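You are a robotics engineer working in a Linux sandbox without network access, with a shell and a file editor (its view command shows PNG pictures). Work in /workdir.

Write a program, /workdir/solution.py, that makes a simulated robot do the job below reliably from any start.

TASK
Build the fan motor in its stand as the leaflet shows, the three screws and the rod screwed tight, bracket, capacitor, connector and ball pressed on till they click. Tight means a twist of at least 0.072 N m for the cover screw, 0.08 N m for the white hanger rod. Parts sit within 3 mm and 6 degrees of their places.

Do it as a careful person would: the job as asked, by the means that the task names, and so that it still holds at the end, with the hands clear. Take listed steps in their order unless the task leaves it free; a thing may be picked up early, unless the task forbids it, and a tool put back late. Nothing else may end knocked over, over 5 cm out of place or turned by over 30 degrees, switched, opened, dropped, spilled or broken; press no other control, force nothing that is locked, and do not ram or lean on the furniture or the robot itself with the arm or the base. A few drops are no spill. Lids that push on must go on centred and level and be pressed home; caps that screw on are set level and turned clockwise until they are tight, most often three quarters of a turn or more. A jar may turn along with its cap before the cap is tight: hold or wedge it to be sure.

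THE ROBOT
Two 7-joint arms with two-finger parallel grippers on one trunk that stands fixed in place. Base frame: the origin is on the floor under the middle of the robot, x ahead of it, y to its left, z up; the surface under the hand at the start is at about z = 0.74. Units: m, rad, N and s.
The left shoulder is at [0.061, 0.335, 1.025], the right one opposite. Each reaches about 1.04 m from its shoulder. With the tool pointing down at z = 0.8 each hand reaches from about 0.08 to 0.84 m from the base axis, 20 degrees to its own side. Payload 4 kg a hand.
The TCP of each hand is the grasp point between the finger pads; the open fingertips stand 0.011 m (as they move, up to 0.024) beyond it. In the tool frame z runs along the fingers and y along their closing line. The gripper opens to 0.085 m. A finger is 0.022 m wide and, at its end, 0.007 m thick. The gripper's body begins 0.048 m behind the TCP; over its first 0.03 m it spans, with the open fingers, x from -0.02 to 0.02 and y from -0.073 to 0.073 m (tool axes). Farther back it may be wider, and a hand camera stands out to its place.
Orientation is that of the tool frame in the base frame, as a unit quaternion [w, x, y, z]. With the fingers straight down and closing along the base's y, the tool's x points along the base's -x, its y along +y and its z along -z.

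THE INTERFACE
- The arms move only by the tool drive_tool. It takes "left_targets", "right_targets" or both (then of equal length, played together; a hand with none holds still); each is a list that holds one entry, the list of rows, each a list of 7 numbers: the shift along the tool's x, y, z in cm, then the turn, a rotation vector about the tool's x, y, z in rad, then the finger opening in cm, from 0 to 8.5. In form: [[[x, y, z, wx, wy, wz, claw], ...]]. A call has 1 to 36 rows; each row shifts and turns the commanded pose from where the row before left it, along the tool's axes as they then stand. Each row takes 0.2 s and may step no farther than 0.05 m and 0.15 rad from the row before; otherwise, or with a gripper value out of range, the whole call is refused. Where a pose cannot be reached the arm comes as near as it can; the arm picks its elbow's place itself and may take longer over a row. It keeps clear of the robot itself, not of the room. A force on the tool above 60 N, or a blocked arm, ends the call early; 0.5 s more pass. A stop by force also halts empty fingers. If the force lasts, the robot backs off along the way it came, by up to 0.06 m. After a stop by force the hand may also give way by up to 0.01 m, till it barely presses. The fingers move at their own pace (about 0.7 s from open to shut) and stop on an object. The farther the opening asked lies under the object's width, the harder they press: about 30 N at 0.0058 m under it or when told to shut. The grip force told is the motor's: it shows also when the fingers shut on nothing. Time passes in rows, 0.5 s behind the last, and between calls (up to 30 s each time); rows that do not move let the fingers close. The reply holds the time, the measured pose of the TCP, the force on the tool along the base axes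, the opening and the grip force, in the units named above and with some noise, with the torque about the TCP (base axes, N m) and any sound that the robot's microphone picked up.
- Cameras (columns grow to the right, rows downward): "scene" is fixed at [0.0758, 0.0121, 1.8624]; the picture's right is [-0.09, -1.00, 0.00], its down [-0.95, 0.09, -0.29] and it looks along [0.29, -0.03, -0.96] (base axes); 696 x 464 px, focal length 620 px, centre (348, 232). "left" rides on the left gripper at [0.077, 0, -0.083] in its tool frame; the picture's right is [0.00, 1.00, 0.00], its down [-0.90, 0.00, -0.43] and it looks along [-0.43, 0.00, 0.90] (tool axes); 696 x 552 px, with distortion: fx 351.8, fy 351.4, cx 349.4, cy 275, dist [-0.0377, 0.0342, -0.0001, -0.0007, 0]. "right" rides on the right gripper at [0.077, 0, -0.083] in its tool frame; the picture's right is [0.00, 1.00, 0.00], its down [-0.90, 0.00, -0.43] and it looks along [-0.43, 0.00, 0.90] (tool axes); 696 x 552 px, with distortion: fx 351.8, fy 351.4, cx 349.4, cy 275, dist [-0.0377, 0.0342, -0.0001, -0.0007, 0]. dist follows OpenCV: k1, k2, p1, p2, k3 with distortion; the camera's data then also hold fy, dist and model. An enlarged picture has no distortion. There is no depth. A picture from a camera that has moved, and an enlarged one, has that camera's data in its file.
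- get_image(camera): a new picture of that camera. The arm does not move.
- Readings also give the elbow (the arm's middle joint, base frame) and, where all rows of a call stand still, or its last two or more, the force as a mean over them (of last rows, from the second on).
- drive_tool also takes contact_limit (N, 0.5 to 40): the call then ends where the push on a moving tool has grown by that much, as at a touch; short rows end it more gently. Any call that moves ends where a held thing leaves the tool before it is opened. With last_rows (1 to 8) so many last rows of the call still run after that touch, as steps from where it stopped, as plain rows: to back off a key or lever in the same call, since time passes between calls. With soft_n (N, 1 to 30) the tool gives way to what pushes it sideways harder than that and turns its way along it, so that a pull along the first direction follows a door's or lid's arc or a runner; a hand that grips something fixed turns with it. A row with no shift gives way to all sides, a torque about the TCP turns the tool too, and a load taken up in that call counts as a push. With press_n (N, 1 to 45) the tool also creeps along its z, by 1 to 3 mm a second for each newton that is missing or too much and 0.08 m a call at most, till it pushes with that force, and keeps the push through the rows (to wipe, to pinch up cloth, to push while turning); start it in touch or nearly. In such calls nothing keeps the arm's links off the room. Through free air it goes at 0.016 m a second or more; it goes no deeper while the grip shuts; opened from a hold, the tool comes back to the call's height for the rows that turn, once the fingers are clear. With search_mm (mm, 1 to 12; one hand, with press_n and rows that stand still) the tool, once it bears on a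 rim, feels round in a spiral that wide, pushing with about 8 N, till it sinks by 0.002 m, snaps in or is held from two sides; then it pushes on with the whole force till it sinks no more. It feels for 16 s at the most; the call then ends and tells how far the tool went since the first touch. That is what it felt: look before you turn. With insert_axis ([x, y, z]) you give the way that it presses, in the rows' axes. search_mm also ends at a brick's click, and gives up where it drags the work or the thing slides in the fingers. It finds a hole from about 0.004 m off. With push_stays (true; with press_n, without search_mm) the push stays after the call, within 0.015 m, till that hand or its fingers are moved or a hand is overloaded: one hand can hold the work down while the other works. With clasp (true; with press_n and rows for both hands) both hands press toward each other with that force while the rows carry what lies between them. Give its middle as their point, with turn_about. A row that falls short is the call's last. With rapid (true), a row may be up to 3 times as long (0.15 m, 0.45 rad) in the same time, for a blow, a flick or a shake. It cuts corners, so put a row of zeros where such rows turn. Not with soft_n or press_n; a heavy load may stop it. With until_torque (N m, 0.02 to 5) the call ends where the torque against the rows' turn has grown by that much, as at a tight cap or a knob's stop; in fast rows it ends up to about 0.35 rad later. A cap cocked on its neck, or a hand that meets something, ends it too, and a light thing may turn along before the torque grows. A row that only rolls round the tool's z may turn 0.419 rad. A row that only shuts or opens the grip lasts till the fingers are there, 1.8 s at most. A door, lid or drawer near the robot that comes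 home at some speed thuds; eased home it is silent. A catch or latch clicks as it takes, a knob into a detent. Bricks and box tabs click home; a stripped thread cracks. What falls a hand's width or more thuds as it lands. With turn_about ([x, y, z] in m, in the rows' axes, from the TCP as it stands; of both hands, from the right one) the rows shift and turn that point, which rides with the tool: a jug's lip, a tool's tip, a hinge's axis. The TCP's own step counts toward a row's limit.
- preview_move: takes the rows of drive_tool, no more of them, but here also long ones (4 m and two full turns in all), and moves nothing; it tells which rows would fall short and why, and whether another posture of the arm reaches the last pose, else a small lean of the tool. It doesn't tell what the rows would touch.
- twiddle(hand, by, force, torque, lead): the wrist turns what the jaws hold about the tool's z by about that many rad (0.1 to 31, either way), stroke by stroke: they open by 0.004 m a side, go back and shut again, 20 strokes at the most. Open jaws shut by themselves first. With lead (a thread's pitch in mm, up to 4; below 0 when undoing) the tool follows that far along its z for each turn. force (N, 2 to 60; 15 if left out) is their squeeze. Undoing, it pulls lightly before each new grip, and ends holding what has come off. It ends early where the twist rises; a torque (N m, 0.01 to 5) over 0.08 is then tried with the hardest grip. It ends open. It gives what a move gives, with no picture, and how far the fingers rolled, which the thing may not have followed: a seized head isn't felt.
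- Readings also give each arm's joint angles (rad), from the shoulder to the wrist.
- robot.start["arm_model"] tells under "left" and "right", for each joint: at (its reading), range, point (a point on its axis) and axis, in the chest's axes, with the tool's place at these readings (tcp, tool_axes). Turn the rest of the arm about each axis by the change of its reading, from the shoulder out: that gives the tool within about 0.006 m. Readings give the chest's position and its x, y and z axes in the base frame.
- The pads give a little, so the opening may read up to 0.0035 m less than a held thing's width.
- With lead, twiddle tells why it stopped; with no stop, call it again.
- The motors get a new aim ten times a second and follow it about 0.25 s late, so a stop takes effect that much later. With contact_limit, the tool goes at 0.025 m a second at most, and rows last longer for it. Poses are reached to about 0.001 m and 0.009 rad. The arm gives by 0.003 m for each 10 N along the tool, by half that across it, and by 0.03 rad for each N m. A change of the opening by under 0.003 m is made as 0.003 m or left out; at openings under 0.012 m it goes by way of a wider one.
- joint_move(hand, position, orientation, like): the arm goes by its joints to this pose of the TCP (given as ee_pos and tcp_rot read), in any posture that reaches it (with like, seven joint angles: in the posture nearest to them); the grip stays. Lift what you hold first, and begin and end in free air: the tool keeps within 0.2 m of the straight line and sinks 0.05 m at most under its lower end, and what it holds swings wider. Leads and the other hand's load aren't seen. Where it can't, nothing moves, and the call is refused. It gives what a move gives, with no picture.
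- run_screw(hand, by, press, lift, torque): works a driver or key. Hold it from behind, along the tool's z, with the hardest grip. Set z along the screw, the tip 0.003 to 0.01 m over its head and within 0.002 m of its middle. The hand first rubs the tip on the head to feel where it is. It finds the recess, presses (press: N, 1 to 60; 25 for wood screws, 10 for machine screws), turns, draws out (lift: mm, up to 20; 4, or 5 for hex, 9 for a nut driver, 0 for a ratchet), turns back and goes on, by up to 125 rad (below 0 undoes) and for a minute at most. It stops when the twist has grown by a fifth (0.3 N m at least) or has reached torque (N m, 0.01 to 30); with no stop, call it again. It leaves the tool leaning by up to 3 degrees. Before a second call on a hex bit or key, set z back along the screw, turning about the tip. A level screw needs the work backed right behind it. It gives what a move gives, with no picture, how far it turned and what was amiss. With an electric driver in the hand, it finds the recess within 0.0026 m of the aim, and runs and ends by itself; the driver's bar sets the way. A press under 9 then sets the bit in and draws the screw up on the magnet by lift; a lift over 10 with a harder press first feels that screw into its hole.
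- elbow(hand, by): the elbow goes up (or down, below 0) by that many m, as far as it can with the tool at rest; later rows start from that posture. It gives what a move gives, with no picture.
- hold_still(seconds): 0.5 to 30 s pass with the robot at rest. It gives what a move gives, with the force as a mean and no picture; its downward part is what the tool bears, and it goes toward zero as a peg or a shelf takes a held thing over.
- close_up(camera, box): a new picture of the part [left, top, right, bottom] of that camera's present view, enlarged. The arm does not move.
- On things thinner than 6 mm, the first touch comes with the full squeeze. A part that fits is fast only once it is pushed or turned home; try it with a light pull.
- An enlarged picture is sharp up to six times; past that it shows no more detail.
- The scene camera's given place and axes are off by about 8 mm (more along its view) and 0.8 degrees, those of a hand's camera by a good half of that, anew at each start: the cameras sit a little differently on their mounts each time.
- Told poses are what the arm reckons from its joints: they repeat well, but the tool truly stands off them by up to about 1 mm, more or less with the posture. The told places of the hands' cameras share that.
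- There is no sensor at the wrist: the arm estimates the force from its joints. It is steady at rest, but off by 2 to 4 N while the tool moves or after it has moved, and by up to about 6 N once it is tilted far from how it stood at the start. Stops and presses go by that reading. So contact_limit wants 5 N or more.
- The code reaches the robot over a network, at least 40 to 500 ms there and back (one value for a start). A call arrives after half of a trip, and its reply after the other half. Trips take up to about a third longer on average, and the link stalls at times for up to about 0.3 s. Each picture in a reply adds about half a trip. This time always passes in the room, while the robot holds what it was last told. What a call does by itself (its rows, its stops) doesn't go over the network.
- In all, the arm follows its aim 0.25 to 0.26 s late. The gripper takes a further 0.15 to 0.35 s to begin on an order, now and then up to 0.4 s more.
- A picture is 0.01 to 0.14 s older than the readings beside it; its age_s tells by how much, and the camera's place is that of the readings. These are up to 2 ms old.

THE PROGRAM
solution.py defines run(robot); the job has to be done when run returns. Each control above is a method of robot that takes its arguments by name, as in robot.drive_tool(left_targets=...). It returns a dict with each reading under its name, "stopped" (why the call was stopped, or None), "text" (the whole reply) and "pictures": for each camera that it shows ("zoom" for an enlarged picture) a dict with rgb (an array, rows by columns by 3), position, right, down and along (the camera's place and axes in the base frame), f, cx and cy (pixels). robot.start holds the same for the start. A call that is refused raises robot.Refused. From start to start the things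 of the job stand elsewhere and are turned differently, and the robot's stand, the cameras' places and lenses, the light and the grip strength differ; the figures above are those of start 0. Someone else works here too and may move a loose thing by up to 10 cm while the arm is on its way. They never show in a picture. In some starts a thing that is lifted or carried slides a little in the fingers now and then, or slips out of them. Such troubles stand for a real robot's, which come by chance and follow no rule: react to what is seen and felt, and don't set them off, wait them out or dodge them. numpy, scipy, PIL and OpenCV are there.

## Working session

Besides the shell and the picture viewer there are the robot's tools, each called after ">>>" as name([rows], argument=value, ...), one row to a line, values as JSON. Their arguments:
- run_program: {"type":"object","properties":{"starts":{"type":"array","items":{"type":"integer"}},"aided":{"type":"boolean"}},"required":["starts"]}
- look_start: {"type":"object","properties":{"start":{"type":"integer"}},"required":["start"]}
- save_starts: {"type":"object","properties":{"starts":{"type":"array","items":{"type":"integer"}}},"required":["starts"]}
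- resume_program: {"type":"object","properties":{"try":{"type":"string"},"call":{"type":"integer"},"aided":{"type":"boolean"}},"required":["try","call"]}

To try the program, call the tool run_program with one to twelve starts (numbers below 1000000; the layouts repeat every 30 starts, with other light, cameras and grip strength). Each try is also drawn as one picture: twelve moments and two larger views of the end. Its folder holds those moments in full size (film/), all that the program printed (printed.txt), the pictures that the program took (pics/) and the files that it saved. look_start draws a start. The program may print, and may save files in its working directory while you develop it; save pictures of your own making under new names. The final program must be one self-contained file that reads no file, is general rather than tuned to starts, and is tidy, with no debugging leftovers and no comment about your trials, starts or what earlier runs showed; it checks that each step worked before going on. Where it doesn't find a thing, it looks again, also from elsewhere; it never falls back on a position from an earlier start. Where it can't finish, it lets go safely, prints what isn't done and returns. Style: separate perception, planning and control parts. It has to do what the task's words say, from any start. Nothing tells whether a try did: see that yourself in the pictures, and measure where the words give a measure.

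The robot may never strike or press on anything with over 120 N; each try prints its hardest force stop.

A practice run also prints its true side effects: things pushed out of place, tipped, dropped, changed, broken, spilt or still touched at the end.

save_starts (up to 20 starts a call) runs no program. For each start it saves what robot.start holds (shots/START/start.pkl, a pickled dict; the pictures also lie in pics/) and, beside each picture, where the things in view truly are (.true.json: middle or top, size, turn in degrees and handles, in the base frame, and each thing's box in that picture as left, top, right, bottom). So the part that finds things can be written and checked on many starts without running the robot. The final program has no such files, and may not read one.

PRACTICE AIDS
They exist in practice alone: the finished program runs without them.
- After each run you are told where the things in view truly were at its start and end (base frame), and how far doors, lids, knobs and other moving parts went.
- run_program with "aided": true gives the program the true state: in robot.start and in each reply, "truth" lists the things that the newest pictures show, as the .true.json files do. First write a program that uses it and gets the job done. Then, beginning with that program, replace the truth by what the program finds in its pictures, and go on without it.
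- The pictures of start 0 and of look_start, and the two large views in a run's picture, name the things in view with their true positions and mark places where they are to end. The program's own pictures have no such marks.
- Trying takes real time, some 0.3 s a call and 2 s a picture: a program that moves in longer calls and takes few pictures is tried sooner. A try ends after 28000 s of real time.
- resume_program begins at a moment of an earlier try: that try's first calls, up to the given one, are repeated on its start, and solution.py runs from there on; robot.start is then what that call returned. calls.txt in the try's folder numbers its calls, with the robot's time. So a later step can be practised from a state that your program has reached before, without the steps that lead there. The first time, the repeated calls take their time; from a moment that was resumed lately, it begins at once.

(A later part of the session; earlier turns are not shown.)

>>> run_program(starts=[98,42,51,203,205,208,211,213,215,217,218,220], aided=true)

```text
start 98: the program ran to its end; ended at 2519 s after 1244 calls; force stops 0; side effects: none; picture: runs/044_start98/film.png
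truly, at the start (base frame, m): ball bearing middle [0.288, 0.213, 0.753], turned -90.0 degrees; rotor ring middle [0.353, 0.433, 0.755], turned -90.0 degrees; wound stator middle [0.582, 0.463, 0.792], turned -88.0 degrees; brass spacer middle [0.288, 0.348, 0.753], turned -90.0 degrees; ball bearing middle [0.246, 0.469, 0.751], turned 159.0 degrees; upper motor cover middle [0.467, 0.268, 0.766], turned -90.0 degrees; black collar middle [0.297, -0.298, 0.757], turned -35.0 degrees; white bell cover middle [0.513, -0.128, 0.783], turned -90.0 degrees; cover screw middle [0.288, -0.098, 0.758], turned -90.0 degrees; cover screw middle [0.272, -0.258, 0.752], turned 138.0 degrees; cover screw middle [0.262, -0.198, 0.752], turned 125.0 degrees; clip bracket middle [0.413, -0.118, 0.755], turned -90.0 degrees; black box capacitor middle [0.413, -0.198, 0.761], turned -90.0 degrees; blue connector middle [0.464, -0.229, 0.757], turned 89.0 degrees; white hanger rod middle [0.528, -0.233, 0.807], turned -90.0 degrees; black hanger ball middle [0.358, -0.348, 0.759], turned -108.0 degrees
truly, at the end (base frame, m): ball bearing middle [0.417, 0.057, 0.763], turned -4.0 degrees; rotor ring middle [0.418, 0.057, 0.781], turned -30.0 degrees; wound stator middle [0.417, 0.057, 0.812], turned -48.0 degrees; brass spacer middle [0.417, 0.057, 0.798], turned -29.0 degrees; upper motor cover middle [0.427, 0.056, 0.799], turned -90.0 degrees; white bell cover middle [0.418, 0.057, 0.859], turned -170.0 degrees; cover screw middle [0.496, 0.057, 0.786], turned -58.0 degrees; clip bracket middle [0.417, 0.057, 0.839], turned -90.0 degrees; black box capacitor middle [0.417, 0.083, 0.848], turned 90.0 degrees; blue connector middle [0.417, 0.031, 0.844], turned 90.0 degrees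; white hanger rod middle [0.417, 0.057, 0.905], turned -147.0 degrees; black hanger ball middle [0.417, 0.057, 0.958], turned -127.0 degrees; yellow screwdriver middle [0.346, -0.202, 0.768], turned 90.0 degrees; motor parts board middle [0.413, 0.348, 0.75], turned -90.0 degrees; hanger parts board middle [0.413, -0.233, 0.752], turned -90.0 degrees
lower bearing: the right hand was stopped: stopped in row 5 (right hand): the held thing left the tool; the commanded pose is now the measured one
rotor ring: the left hand was stopped: stopped in row 5 (left hand): the held thing left the tool; the commanded pose is now the measured one
collar: the right hand was stopped: stopped in row 4 (right hand): the held thing left the tool; the commanded pose is now the measured one
connector: the right hand was stopped: stopped in row 5 (right hand): the held thing left the tool; the commanded pose is now the measured one

start 42: the program ran to its end; ended at 2855 s after 1259 calls; force stops 0; side effects: none; picture: runs/044_start42/film.png
truly, at the start (base frame, m): ball bearing middle [0.388, 0.163, 0.753], turned -90.0 degrees; rotor ring middle [0.453, 0.383, 0.755], turned -90.0 degrees; wound stator middle [0.672, 0.41, 0.8], turned -156.0 degrees; brass spacer middle [0.428, 0.482, 0.745], turned 2.0 degrees; ball bearing middle [0.388, 0.233, 0.753], turned -90.0 degrees; upper motor cover middle [0.567, 0.218, 0.766], turned -90.0 degrees; black collar middle [0.388, -0.309, 0.757], turned -22.0 degrees; white bell cover middle [0.613, -0.178, 0.783], turned -90.0 degrees; cover screw middle [0.388, -0.148, 0.758], turned -90.0 degrees; cover screw middle [0.364, -0.362, 0.752], turned -137.0 degrees; cover screw middle [0.405, -0.254, 0.752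], turned -57.0 degrees; clip bracket middle [0.513, -0.168, 0.755], turned -90.0 degrees; black box capacitor middle [0.525, -0.244, 0.756], turned 31.0 degrees; blue connector middle [0.638, -0.372, 0.757], turned -116.0 degrees; white hanger rod middle [0.628, -0.283, 0.807], turned -90.0 degrees; black hanger ball middle [0.576, -0.399, 0.759], turned -70.0 degrees
truly, at the end (base frame, m): ball bearing middle [0.519, 0.008, 0.808], turned -5.0 degrees; rotor ring middle [0.518, 0.008, 0.781], turned -30.0 degrees; wound stator middle [0.519, 0.008, 0.812], turned -115.0 degrees; ball bearing middle [0.519, 0.008, 0.763], turned -32.0 degrees; upper motor cover middle [0.528, 0.008, 0.799], turned -90.0 degrees; black collar middle [0.519, 0.008, 0.823], turned -79.0 degrees; white bell cover middle [0.519, 0.008, 0.859], turned -150.0 degrees; cover screw middle [0.597, 0.008, 0.786], turned -23.0 degrees; cover screw middle [0.48, 0.075, 0.786], turned 117.0 degrees; cover screw middle [0.48, -0.06, 0.786], turned 53.0 degrees; clip bracket middle [0.519, 0.008, 0.839], turned -90.0 degrees; black box capacitor middle [0.519, 0.034, 0.848], turned -90.0 degrees; blue connector middle [0.519, -0.018, 0.844], turned 90.0 degrees; white hanger rod middle [0.519, 0.008, 0.905], turned -143.0 degrees; black hanger ball middle [0.519, 0.008, 0.958], turned -109.0 degrees; yellow screwdriver middle [0.447, -0.253, 0.768], turned 90.0 degrees
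screw 2: the right hand was stopped: stopped in row 5 (right hand): the held thing left the tool; the commanded pose is now the measured one

start 51: the program ran to its end; ended at 2125 s after 1041 calls; force stops 0; side effects: none; picture: runs/044_start51/film.png
truly, at the start (base frame, m): ball bearing middle [0.438, 0.163, 0.753], turned -90.0 degrees; rotor ring middle [0.503, 0.383, 0.755], turned -90.0 degrees; wound stator middle [0.731, 0.395, 0.792], turned -153.0 degrees; brass spacer middle [0.438, 0.298, 0.753], turned -90.0 degrees; ball bearing middle [0.438, 0.233, 0.753], turned -90.0 degrees; upper motor cover middle [0.617, 0.218, 0.766], turned -90.0 degrees; black collar middle [0.414, -0.372, 0.757], turned 29.0 degrees; white bell cover middle [0.663, -0.178, 0.783], turned -90.0 degrees; cover screw middle [0.433, -0.333, 0.752], turned 90.0 degrees; cover screw middle [0.438, -0.183, 0.758], turned -90.0 degrees; cover screw middle [0.454, -0.387, 0.752], turned -157.0 degrees; clip bracket middle [0.563, -0.168, 0.755], turned -90.0 degrees; black box capacitor middle [0.563, -0.248, 0.761], turned -90.0 degrees; blue connector middle [0.579, -0.359, 0.757], turned -54.0 degrees; white hanger rod middle [0.678, -0.283, 0.807], turned -90.0 degrees; black hanger ball middle [0.513, -0.402, 0.759], turned -172.0 degrees
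truly, at the end (base frame, m): ball bearing middle [0.569, 0.007, 0.808], turned -4.0 degrees; rotor ring middle [0.569, 0.007, 0.781], turned -30.0 degrees; wound stator middle [0.569, 0.007, 0.812], turned -92.0 degrees; brass spacer middle [0.57, 0.007, 0.798], turned -30.0 degrees; ball bearing middle [0.569, 0.007, 0.763], turned -32.0 degrees; upper motor cover middle [0.578, 0.007, 0.799], turned -90.0 degrees; white bell cover middle [0.57, 0.007, 0.859], turned -150.0 degrees; cover screw middle [0.647, 0.007, 0.786], turned -26.0 degrees; cover screw middle [0.53, 0.074, 0.786], turned 118.0 degrees; clip bracket middle [0.569, 0.007, 0.839], turned -90.0 degrees; black box capacitor middle [0.569, 0.033, 0.848], turned 90.0 degrees; white hanger rod middle [0.569, 0.007, 0.905], turned -150.0 degrees; black hanger ball middle [0.569, 0.007, 0.958], turned 148.0 degrees; yellow screwdriver middle [0.496, -0.252, 0.768], turned 90.0 degrees; motor parts board middle [0.562, 0.298, 0.75], turned -90.0 degrees

start 203: the program ran to its end; ended at 2373 s after 1113 calls; force stops 0; side effects: none; picture: runs/044_start203/film.png
truly, at the start (base frame, m): ball bearing middle [0.338, 0.113, 0.753], turned -90.0 degrees; rotor ring middle [0.403, 0.333, 0.755], turned -90.0 degrees; wound stator middle [0.634, 0.332, 0.792], turned -10.0 degrees; brass spacer middle [0.438, 0.424, 0.75], turned 64.0 degrees; ball bearing middle [0.338, 0.183, 0.753], turned -90.0 degrees; upper motor cover middle [0.517, 0.168, 0.766], turned -90.0 degrees; black collar middle [0.346, -0.367, 0.757], turned -30.0 degrees; white bell cover middle [0.563, -0.228, 0.783], turned -90.0 degrees; cover screw middle [0.388, -0.18, 0.751], turned 157.0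 degrees; cover screw middle [0.355, -0.167, 0.751], turned 120.0 degrees; clip bracket middle [0.463, -0.218, 0.755], turned -90.0 degrees; black box capacitor middle [0.463, -0.298, 0.761], turned -90.0 degrees; blue connector middle [0.596, -0.384, 0.757], turned -21.0 degrees; white hanger rod middle [0.578, -0.333, 0.807], turned -90.0 degrees; black hanger ball middle [0.514, -0.439, 0.759], turned -17.0 degrees; hanger parts board middle [0.463, -0.333, 0.752], turned -90.0 degrees
truly, at the end (base frame, m): ball bearing middle [0.467, -0.043, 0.808], turned -1.0 degrees; rotor ring middle [0.467, -0.043, 0.781], turned -32.0 degrees; wound stator middle [0.468, -0.043, 0.812], turned 50.0 degrees; brass spacer middle [0.468, -0.043, 0.798], turned 28.0 degrees; ball bearing middle [0.468, -0.043, 0.763], turned -6.0 degrees; upper motor cover middle [0.476, -0.043, 0.799], turned -91.0 degrees; white bell cover middle [0.468, -0.043, 0.859], turned -150.0 degrees; cover screw middle [0.429, 0.025, 0.786], turned 114.0 degrees; cover screw middle [0.428, -0.11, 0.786], turned 62.0 degrees; clip bracket middle [0.468, -0.043, 0.839], turned -90.0 degrees; black box capacitor middle [0.468, -0.017, 0.848], turned 90.0 degrees; white hanger rod middle [0.468, -0.043, 0.905], turned -148.0 degrees; black hanger ball middle [0.468, -0.043, 0.958], turned -57.0 degrees; yellow screwdriver middle [0.396, -0.302, 0.768], turned 90.0 degrees; motor parts board middle [0.464, 0.247, 0.75], turned -89.0 degrees; hanger parts board middle [0.464, -0.333, 0.752], turned -90.0 degrees
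lower bearing: the left hand was stopped: stopped in row 5 (left hand): the held thing left the tool; the commanded pose is now the measured one
upper bearing: the left hand was stopped: stopped in row 4 (left hand): the held thing left the tool; the commanded pose is now the measured one
bracket: the right hand was stopped: stopped in row 4 (right hand): the held thing left the tool; the commanded pose is now the measured one

start 205: the program ran to its end; ended at 2398 s after 1054 calls; force stops 0; side effects: none; picture: runs/044_start205/film.png
truly, at the start (base frame, m): ball bearing middle [0.338, 0.263, 0.753], turned -90.0 degrees; rotor ring middle [0.403, 0.483, 0.755], turned -90.0 degrees; wound stator middle [0.553, 0.483, 0.802], turned -90.0 degrees; brass spacer middle [0.293, 0.466, 0.749], turned 98.0 degrees; ball bearing middle [0.338, 0.333, 0.753], turned -90.0 degrees; upper motor cover middle [0.517, 0.318, 0.766], turned -90.0 degrees; black collar middle [0.338, -0.183, 0.757], turned -90.0 degrees; white bell cover middle [0.563, -0.078, 0.783], turned -90.0 degrees; cover screw middle [0.355, -0.151, 0.752], turned -176.0 degrees; cover screw middle [0.338, -0.118, 0.758], turned -90.0 degrees; clip bracket middle [0.463, -0.068, 0.755], turned -90.0 degrees; black box capacitor middle [0.463, -0.148, 0.761], turned -90.0 degrees; blue connector middle [0.461, -0.297, 0.757], turned 148.0 degrees; white hanger rod middle [0.578, -0.183, 0.807], turned -90.0 degrees; black hanger ball middle [0.527, -0.311, 0.759], turned -177.0 degrees; hanger parts board middle [0.463, -0.183, 0.752], turned -90.0 degrees
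truly, at the end (base frame, m): ball bearing middle [0.467, 0.108, 0.763], turned -33.0 degrees; rotor ring middle [0.466, 0.107, 0.781], turned -50.0 degrees; wound stator middle [0.466, 0.108, 0.812], turned -50.0 degrees; brass spacer middle [0.466, 0.108, 0.798], turned 120.0 degrees; ball bearing middle [0.466, 0.107, 0.808], turned -27.0 degrees; upper motor cover middle [0.476, 0.107, 0.799], turned -90.0 degrees; black collar middle [0.466, 0.108, 0.823], turned -168.0 degrees; white bell cover middle [0.466, 0.108, 0.859], turned -170.0 degrees; cover screw middle [0.427, 0.04, 0.786], turned 50.0 degrees; cover screw middle [0.545, 0.107, 0.786], turned -33.0 degrees; clip bracket middle [0.466, 0.108, 0.839], turned -90.0 degrees; black box capacitor middle [0.466, 0.134, 0.848], turned 90.0 degrees; white hanger rod middle [0.466, 0.108, 0.905], turned -149.0 degrees; black hanger ball middle [0.466, 0.108, 0.958], turned 123.0 degrees; yellow screwdriver middle [0.396, -0.152, 0.768], turned 90.0 degrees; motor parts board middle [0.463, 0.398, 0.75], turned -90.0 degrees
screw 3: the right hand was stopped: stopped in row 4 (right hand): the held thing left the tool; the commanded pose is now the measured one

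start 208: the program ran to its end; ended at 2325 s after 1092 calls; force stops 0; side effects: none; picture: runs/044_start208/film.png
truly, at the start (base frame, m): ball bearing middle [0.288, 0.263, 0.753], turned -90.0 degrees; rotor ring middle [0.353, 0.483, 0.755], turned -90.0 degrees; wound stator middle [0.503, 0.483, 0.802], turned -90.0 degrees; brass spacer middle [0.403, 0.574, 0.75], turned 155.0 degrees; ball bearing middle [0.288, 0.333, 0.753], turned -90.0 degrees; upper motor cover middle [0.467, 0.318, 0.766], turned -90.0 degrees; black collar middle [0.293, -0.213, 0.757], turned 55.0 degrees; white bell cover middle [0.513, -0.078, 0.783], turned -90.0 degrees; cover screw middle [0.331, -0.027, 0.752], turned 163.0 degrees; cover screw middle [0.311, -0.162, 0.752], turned 5.0 degrees; clip bracket middle [0.413, -0.068, 0.755], turned -90.0 degrees; black box capacitor middle [0.413, -0.148, 0.761], turned -90.0 degrees; blue connector middle [0.417, -0.312, 0.757], turned 56.0 degrees; white hanger rod middle [0.528, -0.183, 0.807], turned -90.0 degrees; black hanger ball middle [0.46, -0.23, 0.759], turned 141.0 degrees; hanger parts board middle [0.413, -0.183, 0.752], turned -90.0 degrees
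truly, at the end (base frame, m): rotor ring middle [0.418, 0.107, 0.781], turned -88.0 degrees; wound stator middle [0.419, 0.108, 0.812], turned -49.0 degrees; upper motor cover middle [0.428, 0.107, 0.799], turned -90.0 degrees; white bell cover middle [0.419, 0.108, 0.859], turned -170.0 degrees; cover screw middle [0.379, 0.175, 0.786], turned 129.0 degrees; clip bracket middle [0.419, 0.108, 0.839], turned -90.0 degrees; white hanger rod middle [0.419, 0.108, 0.905], turned -147.0 degrees; black hanger ball middle [0.419, 0.108, 0.958], turned 82.0 degrees; yellow screwdriver middle [0.346, -0.152, 0.768], turned 90.0 degrees; motor parts board middle [0.413, 0.398, 0.75], turned -90.0 degrees; hanger parts board middle [0.413, -0.183, 0.752], turned -90.0 degrees

start 211: the program ran to its end; ended at 2726 s after 1363 calls; force stops 0; side effects: none; picture: runs/044_start211/film.png
truly, at the start (base frame, m): ball bearing middle [0.438, 0.313, 0.753], turned -90.0 degrees; rotor ring middle [0.503, 0.533, 0.755], turned -90.0 degrees; wound stator middle [0.653, 0.533, 0.802], turned -90.0 degrees; brass spacer middle [0.389, 0.513, 0.745], turned -25.0 degrees; ball bearing middle [0.438, 0.383, 0.753], turned -90.0 degrees; upper motor cover middle [0.617, 0.368, 0.766], turned -90.0 degrees; black collar middle [0.421, -0.185, 0.757], turned 21.0 degrees; white bell cover middle [0.663, -0.028, 0.783], turned -90.0 degrees; cover screw middle [0.458, -0.17, 0.752], turned -155.0 degrees; cover screw middle [0.43, 0.029, 0.751], turned -38.0 degrees; cover screw middle [0.446, -0.231, 0.752], turned -151.0 degrees; clip bracket middle [0.563, -0.018, 0.755], turned -90.0 degrees; black box capacitor middle [0.563, -0.098, 0.761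], turned -90.0 degrees; blue connector middle [0.503, -0.251, 0.757], turned 15.0 degrees; white hanger rod middle [0.678, -0.133, 0.807], turned -90.0 degrees; black hanger ball middle [0.562, -0.222, 0.759], turned 50.0 degrees
truly, at the end (base frame, m): ball bearing middle [0.567, 0.158, 0.763], turned -30.0 degrees; rotor ring middle [0.568, 0.158, 0.781], turned -50.0 degrees; wound stator middle [0.567, 0.158, 0.812], turned -47.0 degrees; brass spacer middle [0.567, 0.158, 0.798], turned 35.0 degrees; ball bearing middle [0.567, 0.158, 0.808], turned -49.0 degrees; upper motor cover middle [0.577, 0.158, 0.799], turned -90.0 degrees; black collar middle [0.421, -0.184, 0.757], turned 21.0 degrees; white bell cover middle [0.664, -0.028, 0.783], turned -90.0 degrees; cover screw middle [0.47, 0.329, 0.758], turned -179.0 degrees; clip bracket middle [0.563, -0.018, 0.755], turned -90.0 degrees; black box capacitor middle [0.563, -0.098, 0.761], turned -90.0 degrees; blue connector middle [0.503, -0.25, 0.757], turned 15.0 degrees; white hanger rod middle [0.678, -0.133, 0.807], turned -90.0 degrees; yellow screwdriver middle [0.496, -0.102, 0.768], turned 90.0 degrees; hanger parts board middle [0.563, -0.133, 0.752], turned -90.0 degrees; motor parts board middle [0.568, 0.453, 0.75], turned -89.0 degrees
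screw 3: the left hand was stopped: stopped in row 4 (left hand): the held thing left the tool; the commanded pose is now the measured one
screw 3: the screw was not where it had been seen
screw 3: the screw was not where it had been seen
screw 3: the screw was not where it had been seen
screw 3: the screw was not where it had been seen
screw 3: the screw was not where it had been seen
screw 3: the screw was not where it had been seen
screw 3: the screw was not where it had been seen
screw 3: the screw was not where it had been seen
screw 3: the fingers missed the screw
screw 3: the fingers missed the screw
screw 3: the left hand was stopped: stopped in row 6 (left hand): the held thing left the tool; the commanded pose is now the measured one
screw 3: the screw was not where it had been seen
screw 3: the screw was not where it had been seen
screw 3: the fingers missed the screw
screw 3: the fingers missed the screw
giving up at the screw 3; not done: screw 3, collar, bracket, capacitor, connector, rod, bell, ball

start 213: the program ran to its end; ended at 2394 s after 1059 calls; force stops 0; side effects: none; picture: runs/044_start213/film.png
truly, at the start (base frame, m): ball bearing middle [0.438, 0.163, 0.753], turned -90.0 degrees; rotor ring middle [0.503, 0.383, 0.755], turned -90.0 degrees; wound stator middle [0.732, 0.406, 0.792], turned -111.0 degrees; brass spacer middle [0.413, 0.401, 0.753], turned 99.0 degrees; ball bearing middle [0.438, 0.233, 0.753], turned -90.0 degrees; upper motor cover middle [0.617, 0.218, 0.766], turned -90.0 degrees; black collar middle [0.438, -0.283, 0.757], turned -90.0 degrees; white bell cover middle [0.663, -0.178, 0.783], turned -90.0 degrees; cover screw middle [0.438, -0.148, 0.758], turned -90.0 degrees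; cover screw middle [0.455, -0.382, 0.752], turned -157.0 degrees; cover screw middle [0.438, -0.218, 0.758], turned -90.0 degrees; clip bracket middle [0.557, -0.184, 0.755], turned 94.0 degrees; black box capacitor middle [0.49, -0.12, 0.756], turned 88.0 degrees; blue connector middle [0.55, -0.367, 0.757], turned 93.0 degrees; white hanger rod middle [0.678, -0.283, 0.807], turned -90.0 degrees; black hanger ball middle [0.578, -0.315, 0.759], turned -176.0 degrees
truly, at the end (base frame, m): ball bearing middle [0.568, 0.008, 0.763], turned -7.0 degrees; rotor ring middle [0.568, 0.007, 0.781], turned -29.0 degrees; wound stator middle [0.567, 0.008, 0.812], turned -50.0 degrees; brass spacer middle [0.568, 0.008, 0.798], turned 140.0 degrees; ball bearing middle [0.568, 0.007, 0.808], turned -27.0 degrees; upper motor cover middle [0.577, 0.007, 0.799], turned -90.0 degrees; black collar middle [0.568, 0.007, 0.823], turned -147.0 degrees; white bell cover middle [0.568, 0.007, 0.859], turned -150.0 degrees; cover screw middle [0.646, 0.007, 0.786], turned -48.0 degrees; cover screw middle [0.529, 0.075, 0.786], turned -48.0 degrees; clip bracket middle [0.567, 0.008, 0.839], turned -90.0 degrees; black box capacitor middle [0.567, 0.034, 0.848], turned -90.0 degrees; blue connector middle [0.567, -0.018, 0.844], turned 89.0 degrees; white hanger rod middle [0.567, 0.008, 0.905], turned -150.0 degrees; black hanger ball middle [0.567, 0.008, 0.958], turned 125.0 degrees; yellow screwdriver middle [0.496, -0.252, 0.768], turned 90.0 degrees

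start 215: the program ran to its end; ended at 2445 s after 1029 calls; force stops 0; side effects: none; picture: runs/044_start215/film.png
truly, at the start (base frame, m): ball bearing middle [0.388, 0.213, 0.753], turned -90.0 degrees; rotor ring middle [0.453, 0.433, 0.755], turned -90.0 degrees; wound stator middle [0.738, 0.397, 0.792], turned -175.0 degrees; brass spacer middle [0.388, 0.348, 0.753], turned -90.0 degrees; ball bearing middle [0.388, 0.283, 0.753], turned -90.0 degrees; upper motor cover middle [0.567, 0.268, 0.766], turned -90.0 degrees; black collar middle [0.375, -0.32, 0.757], turned 172.0 degrees; white bell cover middle [0.613, -0.128, 0.783], turned -90.0 degrees; cover screw middle [0.388, -0.098, 0.758], turned -90.0 degrees; cover screw middle [0.388, -0.133, 0.758], turned -90.0 degrees; cover screw middle [0.409, -0.268, 0.752], turned -52.0 degrees; clip bracket middle [0.513, -0.118, 0.755], turned -90.0 degrees; black box capacitor middle [0.513, -0.198, 0.761], turned -90.0 degrees; blue connector middle [0.528, -0.304, 0.757], turned 157.0 degrees; white hanger rod middle [0.628, -0.233, 0.807], turned -90.0 degrees; black hanger ball middle [0.473, -0.366, 0.759], turned 26.0 degrees
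truly, at the end (base frame, m): ball bearing middle [0.518, 0.057, 0.763], turned -32.0 degrees; rotor ring middle [0.518, 0.057, 0.781], turned -68.0 degrees; wound stator middle [0.518, 0.057, 0.812], turned 164.0 degrees; brass spacer middle [0.519, 0.057, 0.798], turned -29.0 degrees; ball bearing middle [0.518, 0.057, 0.808], turned -23.0 degrees; upper motor cover middle [0.527, 0.057, 0.799], turned -90.0 degrees; white bell cover middle [0.518, 0.057, 0.859], turned -150.0 degrees; cover screw middle [0.596, 0.057, 0.786], turned -44.0 degrees; cover screw middle [0.479, 0.124, 0.786], turned -77.0 degrees; clip bracket middle [0.518, 0.057, 0.839], turned -90.0 degrees; black box capacitor middle [0.518, 0.083, 0.848], turned 90.0 degrees; blue connector middle [0.518, 0.031, 0.844], turned 90.0 degrees; white hanger rod middle [0.518, 0.057, 0.905], turned -149.0 degrees; black hanger ball middle [0.518, 0.057, 0.958], turned -34.0 degrees; yellow screwdriver middle [0.446, -0.202, 0.768], turned 90.0 degrees; motor parts board middle [0.513, 0.348, 0.75], turned -90.0 degrees

start 217: the program ran to its end; ended at 2613 s after 1126 calls; force stops 0; side effects: none; picture: runs/044_start217/film.png
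truly, at the start (base frame, m): ball bearing middle [0.338, 0.313, 0.753], turned -90.0 degrees; rotor ring middle [0.403, 0.533, 0.755], turned -90.0 degrees; wound stator middle [0.637, 0.552, 0.796], turned 162.0 degrees; brass spacer middle [0.338, 0.448, 0.753], turned -90.0 degrees; ball bearing middle [0.296, 0.532, 0.751], turned 125.0 degrees; upper motor cover middle [0.517, 0.368, 0.766], turned -90.0 degrees; black collar middle [0.345, -0.166, 0.757], turned -69.0 degrees; white bell cover middle [0.563, -0.028, 0.783], turned -90.0 degrees; cover screw middle [0.338, 0.002, 0.758], turned -90.0 degrees; cover screw middle [0.475, -0.094, 0.752], turned -177.0 degrees; cover screw middle [0.337, -0.111, 0.752], turned -125.0 degrees; clip bracket middle [0.463, -0.018, 0.755], turned -90.0 degrees; black box capacitor middle [0.349, -0.224, 0.756], turned -6.0 degrees; blue connector middle [0.532, -0.256, 0.757], turned 29.0 degrees; white hanger rod middle [0.578, -0.133, 0.807], turned -90.0 degrees; black hanger ball middle [0.474, -0.258, 0.759], turned -93.0 degrees
truly, at the end (base frame, m): ball bearing middle [0.468, 0.158, 0.763], turned -30.0 degrees; rotor ring middle [0.468, 0.157, 0.781], turned -91.0 degrees; wound stator middle [0.468, 0.158, 0.812], turned -159.0 degrees; brass spacer middle [0.468, 0.158, 0.798], turned -70.0 degrees; ball bearing middle [0.468, 0.158, 0.808], turned 178.0 degrees; upper motor cover middle [0.477, 0.158, 0.799], turned -90.0 degrees; black collar middle [0.468, 0.158, 0.823], turned -120.0 degrees; white bell cover middle [0.468, 0.158, 0.859], turned -9.0 degrees; cover screw middle [0.546, 0.158, 0.786], turned 72.0 degrees; cover screw middle [0.429, 0.225, 0.786], turned 121.0 degrees; cover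 screw middle [0.429, 0.09, 0.786], turned 53.0 degrees; clip bracket middle [0.468, 0.158, 0.839], turned -90.0 degrees; black box capacitor middle [0.468, 0.184, 0.848], turned -90.0 degrees; blue connector middle [0.468, 0.132, 0.844], turned -91.0 degrees; white hanger rod middle [0.468, 0.158, 0.905], turned -148.0 degrees; black hanger ball middle [0.468, 0.158, 0.958], turned -170.0 degrees

start 218: the program ran to its end; ended at 2440 s after 1162 calls; force stops 0; side effects: none; picture: runs/044_start218/film.png
truly, at the start (base frame, m): ball bearing middle [0.288, 0.213, 0.753], turned -90.0 degrees; rotor ring middle [0.353, 0.433, 0.755], turned -90.0 degrees; wound stator middle [0.582, 0.463, 0.792], turned -88.0 degrees; brass spacer middle [0.288, 0.348, 0.753], turned -90.0 degrees; ball bearing middle [0.246, 0.469, 0.751], turned 159.0 degrees; upper motor cover middle [0.467, 0.268, 0.766], turned -90.0 degrees; black collar middle [0.297, -0.298, 0.757], turned -35.0 degrees; white bell cover middle [0.513, -0.128, 0.783], turned -90.0 degrees; clip bracket middle [0.413, -0.118, 0.755], turned -90.0 degrees; black box capacitor middle [0.413, -0.198, 0.761], turned -90.0 degrees; blue connector middle [0.464, -0.229, 0.757], turned 89.0 degrees; white hanger rod middle [0.528, -0.233, 0.807], turned -90.0 degrees; black hanger ball middle [0.358, -0.348, 0.759], turned -108.0 degrees; fan motor leaflet middle [0.712, 0.133, 0.873], turned -91.0 degrees; lower motor cover middle [0.427, 0.057, 0.766], turned -90.0 degrees; motor stand middle [0.418, 0.057, 0.759], turned -90.0 degrees
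truly, at the end (base frame, m): rotor ring middle [0.417, 0.057, 0.781], turned -30.0 degrees; wound stator middle [0.417, 0.058, 0.812], turned -47.0 degrees; upper motor cover middle [0.427, 0.057, 0.799], turned -90.0 degrees; white bell cover middle [0.418, 0.058, 0.859], turned -170.0 degrees; clip bracket middle [0.417, 0.058, 0.839], turned -90.0 degrees; black box capacitor middle [0.417, 0.084, 0.848], turned 91.0 degrees; white hanger rod middle [0.417, 0.058, 0.905], turned -145.0 degrees; black hanger ball middle [0.417, 0.058, 0.958], turned -127.0 degrees; yellow screwdriver middle [0.345, -0.202, 0.768], turned 90.0 degrees; motor parts board middle [0.413, 0.348, 0.75], turned -90.0 degrees; hanger parts board middle [0.413, -0.233, 0.752], turned -90.0 degrees
screw 2: the left hand was stopped: stopped in row 4 (left hand): the held thing left the tool; the commanded pose is now the measured one
bracket: the right hand was stopped: stopped in row 5 (right hand): the held thing left the tool; the commanded pose is now the measured one

start 220: the program ran to its end; ended at 2719 s after 1167 calls; force stops 0; side effects: none; picture: runs/044_start220/film.png
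truly, at the start (base frame, m): ball bearing middle [0.438, 0.263, 0.753], turned -90.0 degrees; rotor ring middle [0.503, 0.483, 0.755], turned -90.0 degrees; wound stator middle [0.709, 0.517, 0.8], turned -68.0 degrees; brass spacer middle [0.438, 0.398, 0.753], turned -90.0 degrees; ball bearing middle [0.438, 0.333, 0.753], turned -90.0 degrees; upper motor cover middle [0.617, 0.318, 0.766], turned -90.0 degrees; black collar middle [0.56, -0.046, 0.757], turned -159.0 degrees; white bell cover middle [0.663, -0.078, 0.783], turned -90.0 degrees; cover screw middle [0.438, -0.048, 0.758], turned -90.0 degrees; cover screw middle [0.439, -0.178, 0.752], turned 69.0 degrees; cover screw middle [0.426, -0.018, 0.752], turned -2.0 degrees; clip bracket middle [0.413, -0.241, 0.755], turned 13.0 degrees; black box capacitor middle [0.562, -0.135, 0.756], turned 99.0 degrees; blue connector middle [0.571, -0.254, 0.757], turned -141.0 degrees; white hanger rod middle [0.678, -0.183, 0.807], turned -90.0 degrees; black hanger ball middle [0.648, -0.278, 0.759], turned -72.0 degrees
truly, at the end (base frame, m): ball bearing middle [0.569, 0.107, 0.763], turned -32.0 degrees; rotor ring middle [0.568, 0.107, 0.781], turned -69.0 degrees; wound stator middle [0.569, 0.107, 0.812], turned -27.0 degrees; brass spacer middle [0.569, 0.107, 0.798], turned -49.0 degrees; ball bearing middle [0.568, 0.107, 0.808], turned -23.0 degrees; upper motor cover middle [0.577, 0.107, 0.799], turned -90.0 degrees; black collar middle [0.568, 0.107, 0.823], turned -76.0 degrees; white bell cover middle [0.569, 0.108, 0.859], turned -70.0 degrees; cover screw middle [0.646, 0.107, 0.786], turned 70.0 degrees; cover screw middle [0.53, 0.039, 0.786], turned -19.0 degrees; black box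 capacitor middle [0.569, 0.133, 0.848], turned -90.0 degrees; white hanger rod middle [0.569, 0.107, 0.905], turned -109.0 degrees; black hanger ball middle [0.569, 0.107, 0.958], turned -53.0 degrees; yellow screwdriver middle [0.496, -0.152, 0.768], turned 90.0 degrees; motor parts board middle [0.563, 0.397, 0.75], turned -90.0 degrees; hanger parts board middle [0.563, -0.183, 0.752], turned -90.0 degrees
screw 3: the right hand was stopped: stopped in row 3 (right hand): the held thing left the tool; the commanded pose is now the measured one
screw 3: the left hand was stopped: stopped in row 4 (left hand): the held thing left the tool; the commanded pose is now the measured one
```

```bash
cd /workdir; cp dev/final_042.py solution.py; for d in runs/044_*; do echo "== $d"; grep " X " $d/log.txt | cut -c14- | sed -E "s/tried (True|False) \[\(\[[^]]*\], ([-0-9.]*)\)\]/tried \1 \2/; s/\.00//g" | tr '\n' ' ' | sed -E 's/ (left|right)/\n\1/g'; echo; done
```

```text
== runs/044_start203
right fast from -7 to -10 to -14 tw 0.090 True tried True -14.0
left slow from 122 to 118 to 114 tw 0.090 True tried True 113.0
right steps from 66 to 64 to 62 tw 0.090 True tried True 62.0 
== runs/044_start205
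right steps from -27 to -31 to -34 tw 0.090 True tried True -34.0
left fast from -17 to -19 to -21 tw 0.090 True tried True -21.0
left slow from 59 to 54 to 49 tw 0.090 True tried True 50.0 
== runs/044_start208
right steps from -45 to -48 to -50 tw 0.090 True tried True -50.0
right fast from 133 to 130 to 129 tw 0.090 False tw 0.081 True tried True 129.0
left slow from 40 to 37 to 35 tw 0.090 True tried True 34.0 
== runs/044_start211
left steps from 50 to 47 to 44 tw 0.090 True tried True 44.0
left fast from 53 to 51 to 49 tw 0.090 True tried True 49.0 
== runs/044_start213
right slow from -40 to -45 to -48 tw 0.090 True tried True -49.0
right steps from -44 to -47 to -49 tw 0.090 True tried True -49.0
left fast from 87 to 85 to 83 tw 0.090 True tried True 83.0 
== runs/044_start215
right fast from -41 to -43 to -45 tw 0.090 True tried True -45.0
right slow from -71 to -75 to -78 tw 0.090 True tried True -78.0
left steps from 103 to 101 to 98 tw 0.090 True tried True 98.0 
== runs/044_start217
left steps from 77 to 74 to 72 tw 0.090 True tried True 72.0
left fast from 125 to 123 to 122 tw 0.090 False tw 0.081 False tw 0.075 True tried True 121.0
left slow from 59 to 55 to 53 tw 0.090 True tried True 52.0 
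== runs/044_start218
right fast from -46 to -47 to -48 tw 0.090 True tried True -49.0
right slow from 152 to 149 to 146 tw 0.090 True tried True 146.0
right steps from -172 to -174 to -176 tw 0.090 True tried True -176.0 
== runs/044_start220
left steps from 75 to 72 to 69 tw 0.090 True tried True 69.0
left fast from 168 to 166 to 164 tw 0.090 True tried True 164.0
right slow from -11 to -16 to -19 tw 0.090 True tried True -19.0 
== runs/044_start42
right slow from -16 to -20 to -23 tw 0.090 True tried True -24.0
left steps from 120 to 118 to 116 tw 0.090 True tried True 116.0
left fast from 70 to 56 to 54 tw 0.090 False tw 0.081 False tw 0.075 True tried True 53.0 
== runs/044_start51
right slow from -22 to -25 to -27 tw 0.090 True tried True -27.0
left steps from 122 to 120 to 118 tw 0.090 True tried True 118.0
left fast from 87 to 86 to 84 tw 0.090 False tw 0.081 True tried True 83.0 
== runs/044_start98
right fast from -56 to -57 to -58 tw 0.090 True tried True -58.0
right slow from 166 to 162 to 160 tw 0.090 True tried True 160.0
right steps from -171 to -173 to -174 tw 0.090 True tried True -174.0 
```

```bash
cd /workdir; sed -n '/===== screw 3/,$p' runs/044_start211/log.txt | grep -v "elbow" | cut -c1-200 | head -130
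```

```text
 589  1335 ===== screw 3 cpu 94 09:38
 592  1345   swung left (330.6 667.7 1060.5) [-0.9  0.3  0.   1.5 -0.   1.4  0. ]
 598  1354 recognised 0 of 0 
 598  1354 examined right screw q 0.60 (428.1 29.1 751.8) tilt 81.0 yaw 145.0 moved (-2.4 0.9 -0.0) truth d(-0.9 1.1 0.8) t81 y-95.0
 598  1354 grasp shift left in footing (15.0 0.0 24.7) lean 0 tilt 0 roll 4 open 22.80
 606  1372 recognised 0 of 0 
 606  1372 examined left screw q 0.57 (427.4 29.6 751.8) tilt 81.0 yaw 143.9 moved (-0.7 0.5 -0.0) truth d(-1.6 1.6 0.8) t81 y-95.0
 606  1372 grasp shift left in footing (15.0 0.0 24.7) lean 0 tilt 0 roll 3 open 22.80
 610  1377 hover (-0.3 0.0 0.0) edge 0.27
 611  1381   sank left left 1.80 at (415.3 38.1 772.0) F [-3.8  1.2  4.4]
 613  1384 picked opening 8.80 in hand (24.2 -0.0 23.0) grip 30.90
 614  1386 !! drive_tool ['stopped in row 4 (left hand): the held thing left the tool; the commanded pose is now the measured one']
 614  1386 PRINT screw 3: the left hand was stopped: stopped in row 4 (left hand): the held thing left the tool; the commanded pose is now the measured one 
 624  1405 recognised 1 of 1 screw 0.46 378,59;
 636  1424 recognised 0 of 1 
 658  1460 recognised 1 of 1 screw 0.36 378,65;
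 658  1460 PRINT screw 3: the screw was not where it had been seen 
 673  1489 recognised 0 of 1 
 695  1524 recognised 1 of 1 screw 0.35 621,-170;
 695  1524 PRINT screw 3: the screw was not where it had been seen 
 709  1548 recognised 0 of 1 
 731  1584 recognised 1 of 1 screw 0.35 622,-171;
 731  1584 PRINT screw 3: the screw was not where it had been seen 
 745  1610 recognised 0 of 1 
 768  1648 recognised 0 of 1 
 773  1664   spotted (2.9 -4.1 12.6) [-0.1  0.4 -0.4] [0.89, 0.16] truth d(-29.6 4.6 66.5) t0 y49.0
 773  1664   spotted (2.5 9.1 6.8) [0.1 1.5 0.2] [0.93, 0.11] truth d(-38.5 37.6 30.9) t0 y49.0
 773  1664   spotted (-3.4 -2.5 8.6) [-0.2 -1.   0.2] [0.82, 0.01] truth d(3.6 63.3 62.6) t0 y44.0
 773  1664   spotted (3.5 -3.7 9.7) [-1.7  2.6 -0.9] [0.38, 0.44] truth d(-5.0 -0.4 -10.9) t0 y49.0
 773  1664   spotted (-0.2 2.7 6.1) [13.5  0.1  0. ] [0.83, 0.25] truth d(-1.6 7.7 -8.6) t0 y49.0
 773  1664   spotted (-0.4 -1.0 -0.7) [-0.5  0.1 -0.6] [0.55, 0.02] truth d(-35.0 32.6 23.0) t0 y49.0
 773  1664   spotted (-0.4 -2.3 -8.4) [-0.4 -0.3 -2.9] [0.37, 0.43] truth d(-5.6 1.2 -9.6) t0 y49.0
 773  1664   spotted (-1.2 -6.3 -8.2) [-0.8  0.3 -2.8] [0.17, 0.51] truth d(0.7 -2.1 15.8) t0 y49.0
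 823  1749 recognised 0 of 1 
 823  1749 PRINT screw 3: the screw was not where it had been seen 
 831  1768 recognised 0 of 1 
 853  1803 recognised 1 of 1 screw 0.33 378,65;
 868  1832 recognised 0 of 1 
 890  1868 recognised 1 of 1 screw 0.33 378,65;
 890  1868 PRINT screw 3: the screw was not where it had been seen 
 898  1884 recognised 0 of 0 
 898  1884 examined right screw q 0.31 (378.6 58.9 743.8) tilt 81.0 yaw 54.5 moved (-0.0 -6.2 0.0) truth d(-4.4 -4.1 -6.2) t180 y174.0
 898  1884 grasp pass left in footing (-13.0 0.0 24.6) lean 0 tilt 0 roll 97 open 19.00
 914  1919 recognised 0 of 1 
 936  1954 recognised 1 of 1 screw 0.33 790,-4;
 936  1954 PRINT screw 3: the screw was not where it had been seen 
 952  1992 recognised 0 of 1 
 974  2029 recognised 0 of 1 
 980  2047   spotted (-2.5 7.3 -6.7) [ -0.1 -13.3  -0.2] [0.62, 0.1] truth d(-36.5 15.0 44.8) t0 y49.0
 980  2047   spotted (2.1 -2.0 7.3) [ 1.  -1.4  2. ] [0.41, 0.42] truth d(-6.2 0.8 -14.2) t0 y49.0
 980  2047   spotted (2.1 -6.5 0.6) [ 0.8 -0.6  2.8] [0.36, 0.47] truth d(-1.2 -3.8 -0.7) t0 y49.0
 980  2047   spotted (-0.2 6.1 9.9) [ 0.3 -0.2 -0. ] [0.3, 0.19] truth d(-1.6 -134.1 -4.6) t0 y49.0
 980  2047   spotted (3.3 0.3 11.0) [-0.7 -1.8  3.2] [0.29, 0.45] truth d(-6.3 -136.6 -10.5) t0 y49.0
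 980  2047   spotted (0.6 -5.8 9.2) [-0.3  2.2 -0. ] [0.3, 0.63] truth d(-2.5 1.6 -5.3) t0 y49.0
 980  2047   spotted (-10.2 0.6 2.7) [-0.1 -0.2 -0.9] [0.23, 0.47] truth d(-5.4 -3.0 1.5) t0 y44.0
 980  2047   spotted (-9.3 -3.9 0.3) [-1.5 -0.5 -1.9] [0.27, 0.41] truth d(-0.4 -8.2 -20.7) t0 y44.0
 983  2061   swung left (329.6 668.3 1059.9) [-0.9  0.3  0.   1.5 -0.   1.4  0. ]
1030  2133 recognised 0 of 1 
1030  2133 PRINT screw 3: the screw was not where it had been seen 
1038  2153 recognised 0 of 1 
1060  2188 recognised 1 of 1 screw 0.38 378,64;
1075  2216 recognised 0 of 1 
1097  2252 recognised 1 of 1 screw 0.37 378,65;
1097  2252 PRINT screw 3: the screw was not where it had been seen 
1105  2268 recognised 0 of 0 
1105  2268 examined right screw q 0.31 (378.7 58.6 743.8) tilt 81.0 yaw 55.5 moved (0.2 -6.4 0.0) truth d(-4.3 -4.4 -6.2) t180 y174.0
1105  2268 grasp pass right in footing (-13.0 0.0 24.6) lean 0 tilt 0 roll 5 open 19.00
1109  2274 hover (0.1 -0.2 -0.0) edge 0.20
1110  2277   sank right left 2.10 at (371.1 48.5 764.2) F [-0.3 -0.4  4.7]
1113  2282 PRINT screw 3: the fingers missed the screw 
1120  2291 recognised 0 of 0 
1120  2291 examined right screw q 0.41 (384.1 60.0 743.8) tilt 81.0 yaw 114.0 moved (5.4 1.4 -0.0) truth d(1.1 -3.0 -6.2) t180 y174.0
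1120  2291 grasp pass left in footing (-13.0 0.0 24.6) lean 0 tilt 0 roll 155 open 19.00
1129  2312 recognised 0 of 0 
1129  2312 examined left screw q 0.33 (376.6 62.2 743.8) tilt 81.0 yaw 16.3 moved (-7.5 2.2 -0.0) truth d(-6.4 -0.8 -6.2) t180 y174.0
1129  2312 grasp shift left in footing (15.0 -0.0 24.7) lean 0 tilt 0 roll 55 open 22.80
1133  2317 hover (0.9 0.3 0.0) edge 0.16
1135  2322   sank left left 1.80 at (391.6 66.3 764.0) F [-3.7  1.8  6.2]
1137  2326 picked opening 8.80 in hand (-25.9 -0.0 23.0) grip 30.80
1141  2334   sank left left 10.90 at (473.5 327.5 772.1) F [-2.4  2.3  1. ]
1143  2338 laid down (457.6 327.6 750.6) tilt 80.8 yaw 0.5
1149  2346 recognised 0 of 0 
1149  2346 examined left screw q 0.44 (461.6 324.3 751.8) tilt 81.0 yaw 59.8 moved (4.1 -3.2 1.2) truth d(-3.4 -3.7 -6.2) t180 y159.0
1149  2346 grasp pass left in footing (-13.0 0.0 24.6) lean 0 tilt 0 roll 62 open 19.00
1153  2351 hover (-0.5 -0.9 0.0) edge 0.27
1154  2355   sank left left 1.80 at (455.4 313.4 771.9) F [-2.8  1.1  5.1]
1157  2360 PRINT screw 3: the fingers missed the screw 
1163  2369 recognised 0 of 0 
1163  2369 examined left screw q 0.45 (461.7 332.9 751.8) tilt 81.0 yaw -64.8 moved (0.1 8.6 -0.0) truth d(-3.3 4.9 -6.2) t180 y159.0
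1163  2369 grasp shift left in footing (15.0 0.0 24.7) lean 0 tilt 0 roll -63 open 22.80
1167  2375 hover (-0.4 0.1 0.0) edge 0.35
1168  2378   sank left left 1.70 at (468.9 319.9 771.9) F [-3.   0.7  5.6]
1170  2382 picked opening 8.80 in hand (-25.7 0.0 23.0) grip 30.80
1171  2384 !! drive_tool ['stopped in row 6 (left hand): the held thing left the tool; the commanded pose is now the measured one']
1171  2384 PRINT screw 3: the left hand was stopped: stopped in row 6 (left hand): the held thing left the tool; the commanded pose is now the measured one 
1179  2396 recognised 0 of 1 
1203  2437 recognised 1 of 1 screw 0.37 621,-170;
1217  2461 recognised 0 of 1 
1240  2499 recognised 1 of 1 screw 0.33 622,-169;
1240  2499 PRINT screw 3: the screw was not where it had been seen 
1254  2524 recognised 0 of 1 
1276  2560 recognised 0 of 1 
1282  2577   spotted (1.4 -4.0 10.2) [0.5 0.3 1.8] [0.74, 0.13] truth d(-23.0 9.5 63.9) t0 y49.0
1282  2577   spotted (0.9 1.3 1.8) [0.8 0.  1.1] [0.58, 0.06] truth d(-31.5 34.1 25.5) t0 y49.0
1282  2577   spotted (3.6 -1.4 15.6) [  0.  -15.1  -0.3] [0.42, 0.08] truth d(-28.3 5.9 66.7) t0 y49.0
1282  2577   spotted (-0.2 -2.3 -7.8) [-0.5 -0.1 -3.1] [0.38, 0.43] truth d(-5.5 1.3 -9.0) t0 y49.0
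1282  2577   spotted (-7.7 2.0 6.6) [0.2 0.  0.4] [0.27, 0.36] truth d(-2.6 -1.7 5.4) t0 y44.0
1282  2577   spotted (-8.5 -3.4 0.9) [ 1.3 -0.6 -5.6] [0.3, 0.38] truth d(-0.3 -8.0 -20.5) t0 y44.0
1282  2577   spotted (-5.9 -0.9 9.1) [-2.5 -1.5 -4.7] [0.14, 0.49] truth d(4.6 -8.1 -20.6) t0 y44.0
1282  2577   spotted (-8.7 -0.3 4.8) [-1.8 -0.1  0.2] [0.36, 0.22] truth d(2.6 8.8 -16.8) t0 y44.0
1331  2660 recognised 1 of 1 screw 0.51 463,326;
1331  2660 PRINT screw 3: the screw was not where it had been seen 
1337  2676 recognised 0 of 0 
1337  2676 examined left screw q 0.44 (466.3 334.3 751.8) tilt 81.0 yaw -66.4 moved (2.6 8.0 -0.0) truth d(-2.7 5.3 -6.2) t180 y-179.0
1337  2676 grasp shift left in footing (-13.0 -0.0 24.6) lean 0 tilt 0 roll 111 open 19.00
1341  2686 hover (-1.0 0.8 -0.0) edge 0.17
1343  2691   sank left left 1.80 at (460.9 346.2 771.9) F [-2.4  1.2  6.6]
1346  2696 PRINT screw 3: the fingers missed the screw 
1352  2705 recognised 0 of 0 
1352  2705 examined left screw q 0.39 (464.0 329.4 751.8) tilt 81.0 yaw 5.7 moved (-2.3 -4.9 0.0) truth d(-6.0 0.4 -6.2) t180 y-179.0
1352  2705 grasp pass left in footing (-13.0 0.0 24.6) lean 0 tilt 0 roll 6 open 19.00
1356  2711 hover (-1.1 -0.7 -0.0) edge 0.30
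1358  2715   sank left left 1.80 at (451.0 327.7 771.9) F [-1.9  0.4  6.7]
1361  2720 PRINT screw 3: the fingers missed the screw 
1361  2720 PRINT giving up at the screw 3; not done: screw 3, collar, bracket, capacitor, connector, rod, bell, ball 
1363  2726 end cpu 200
```

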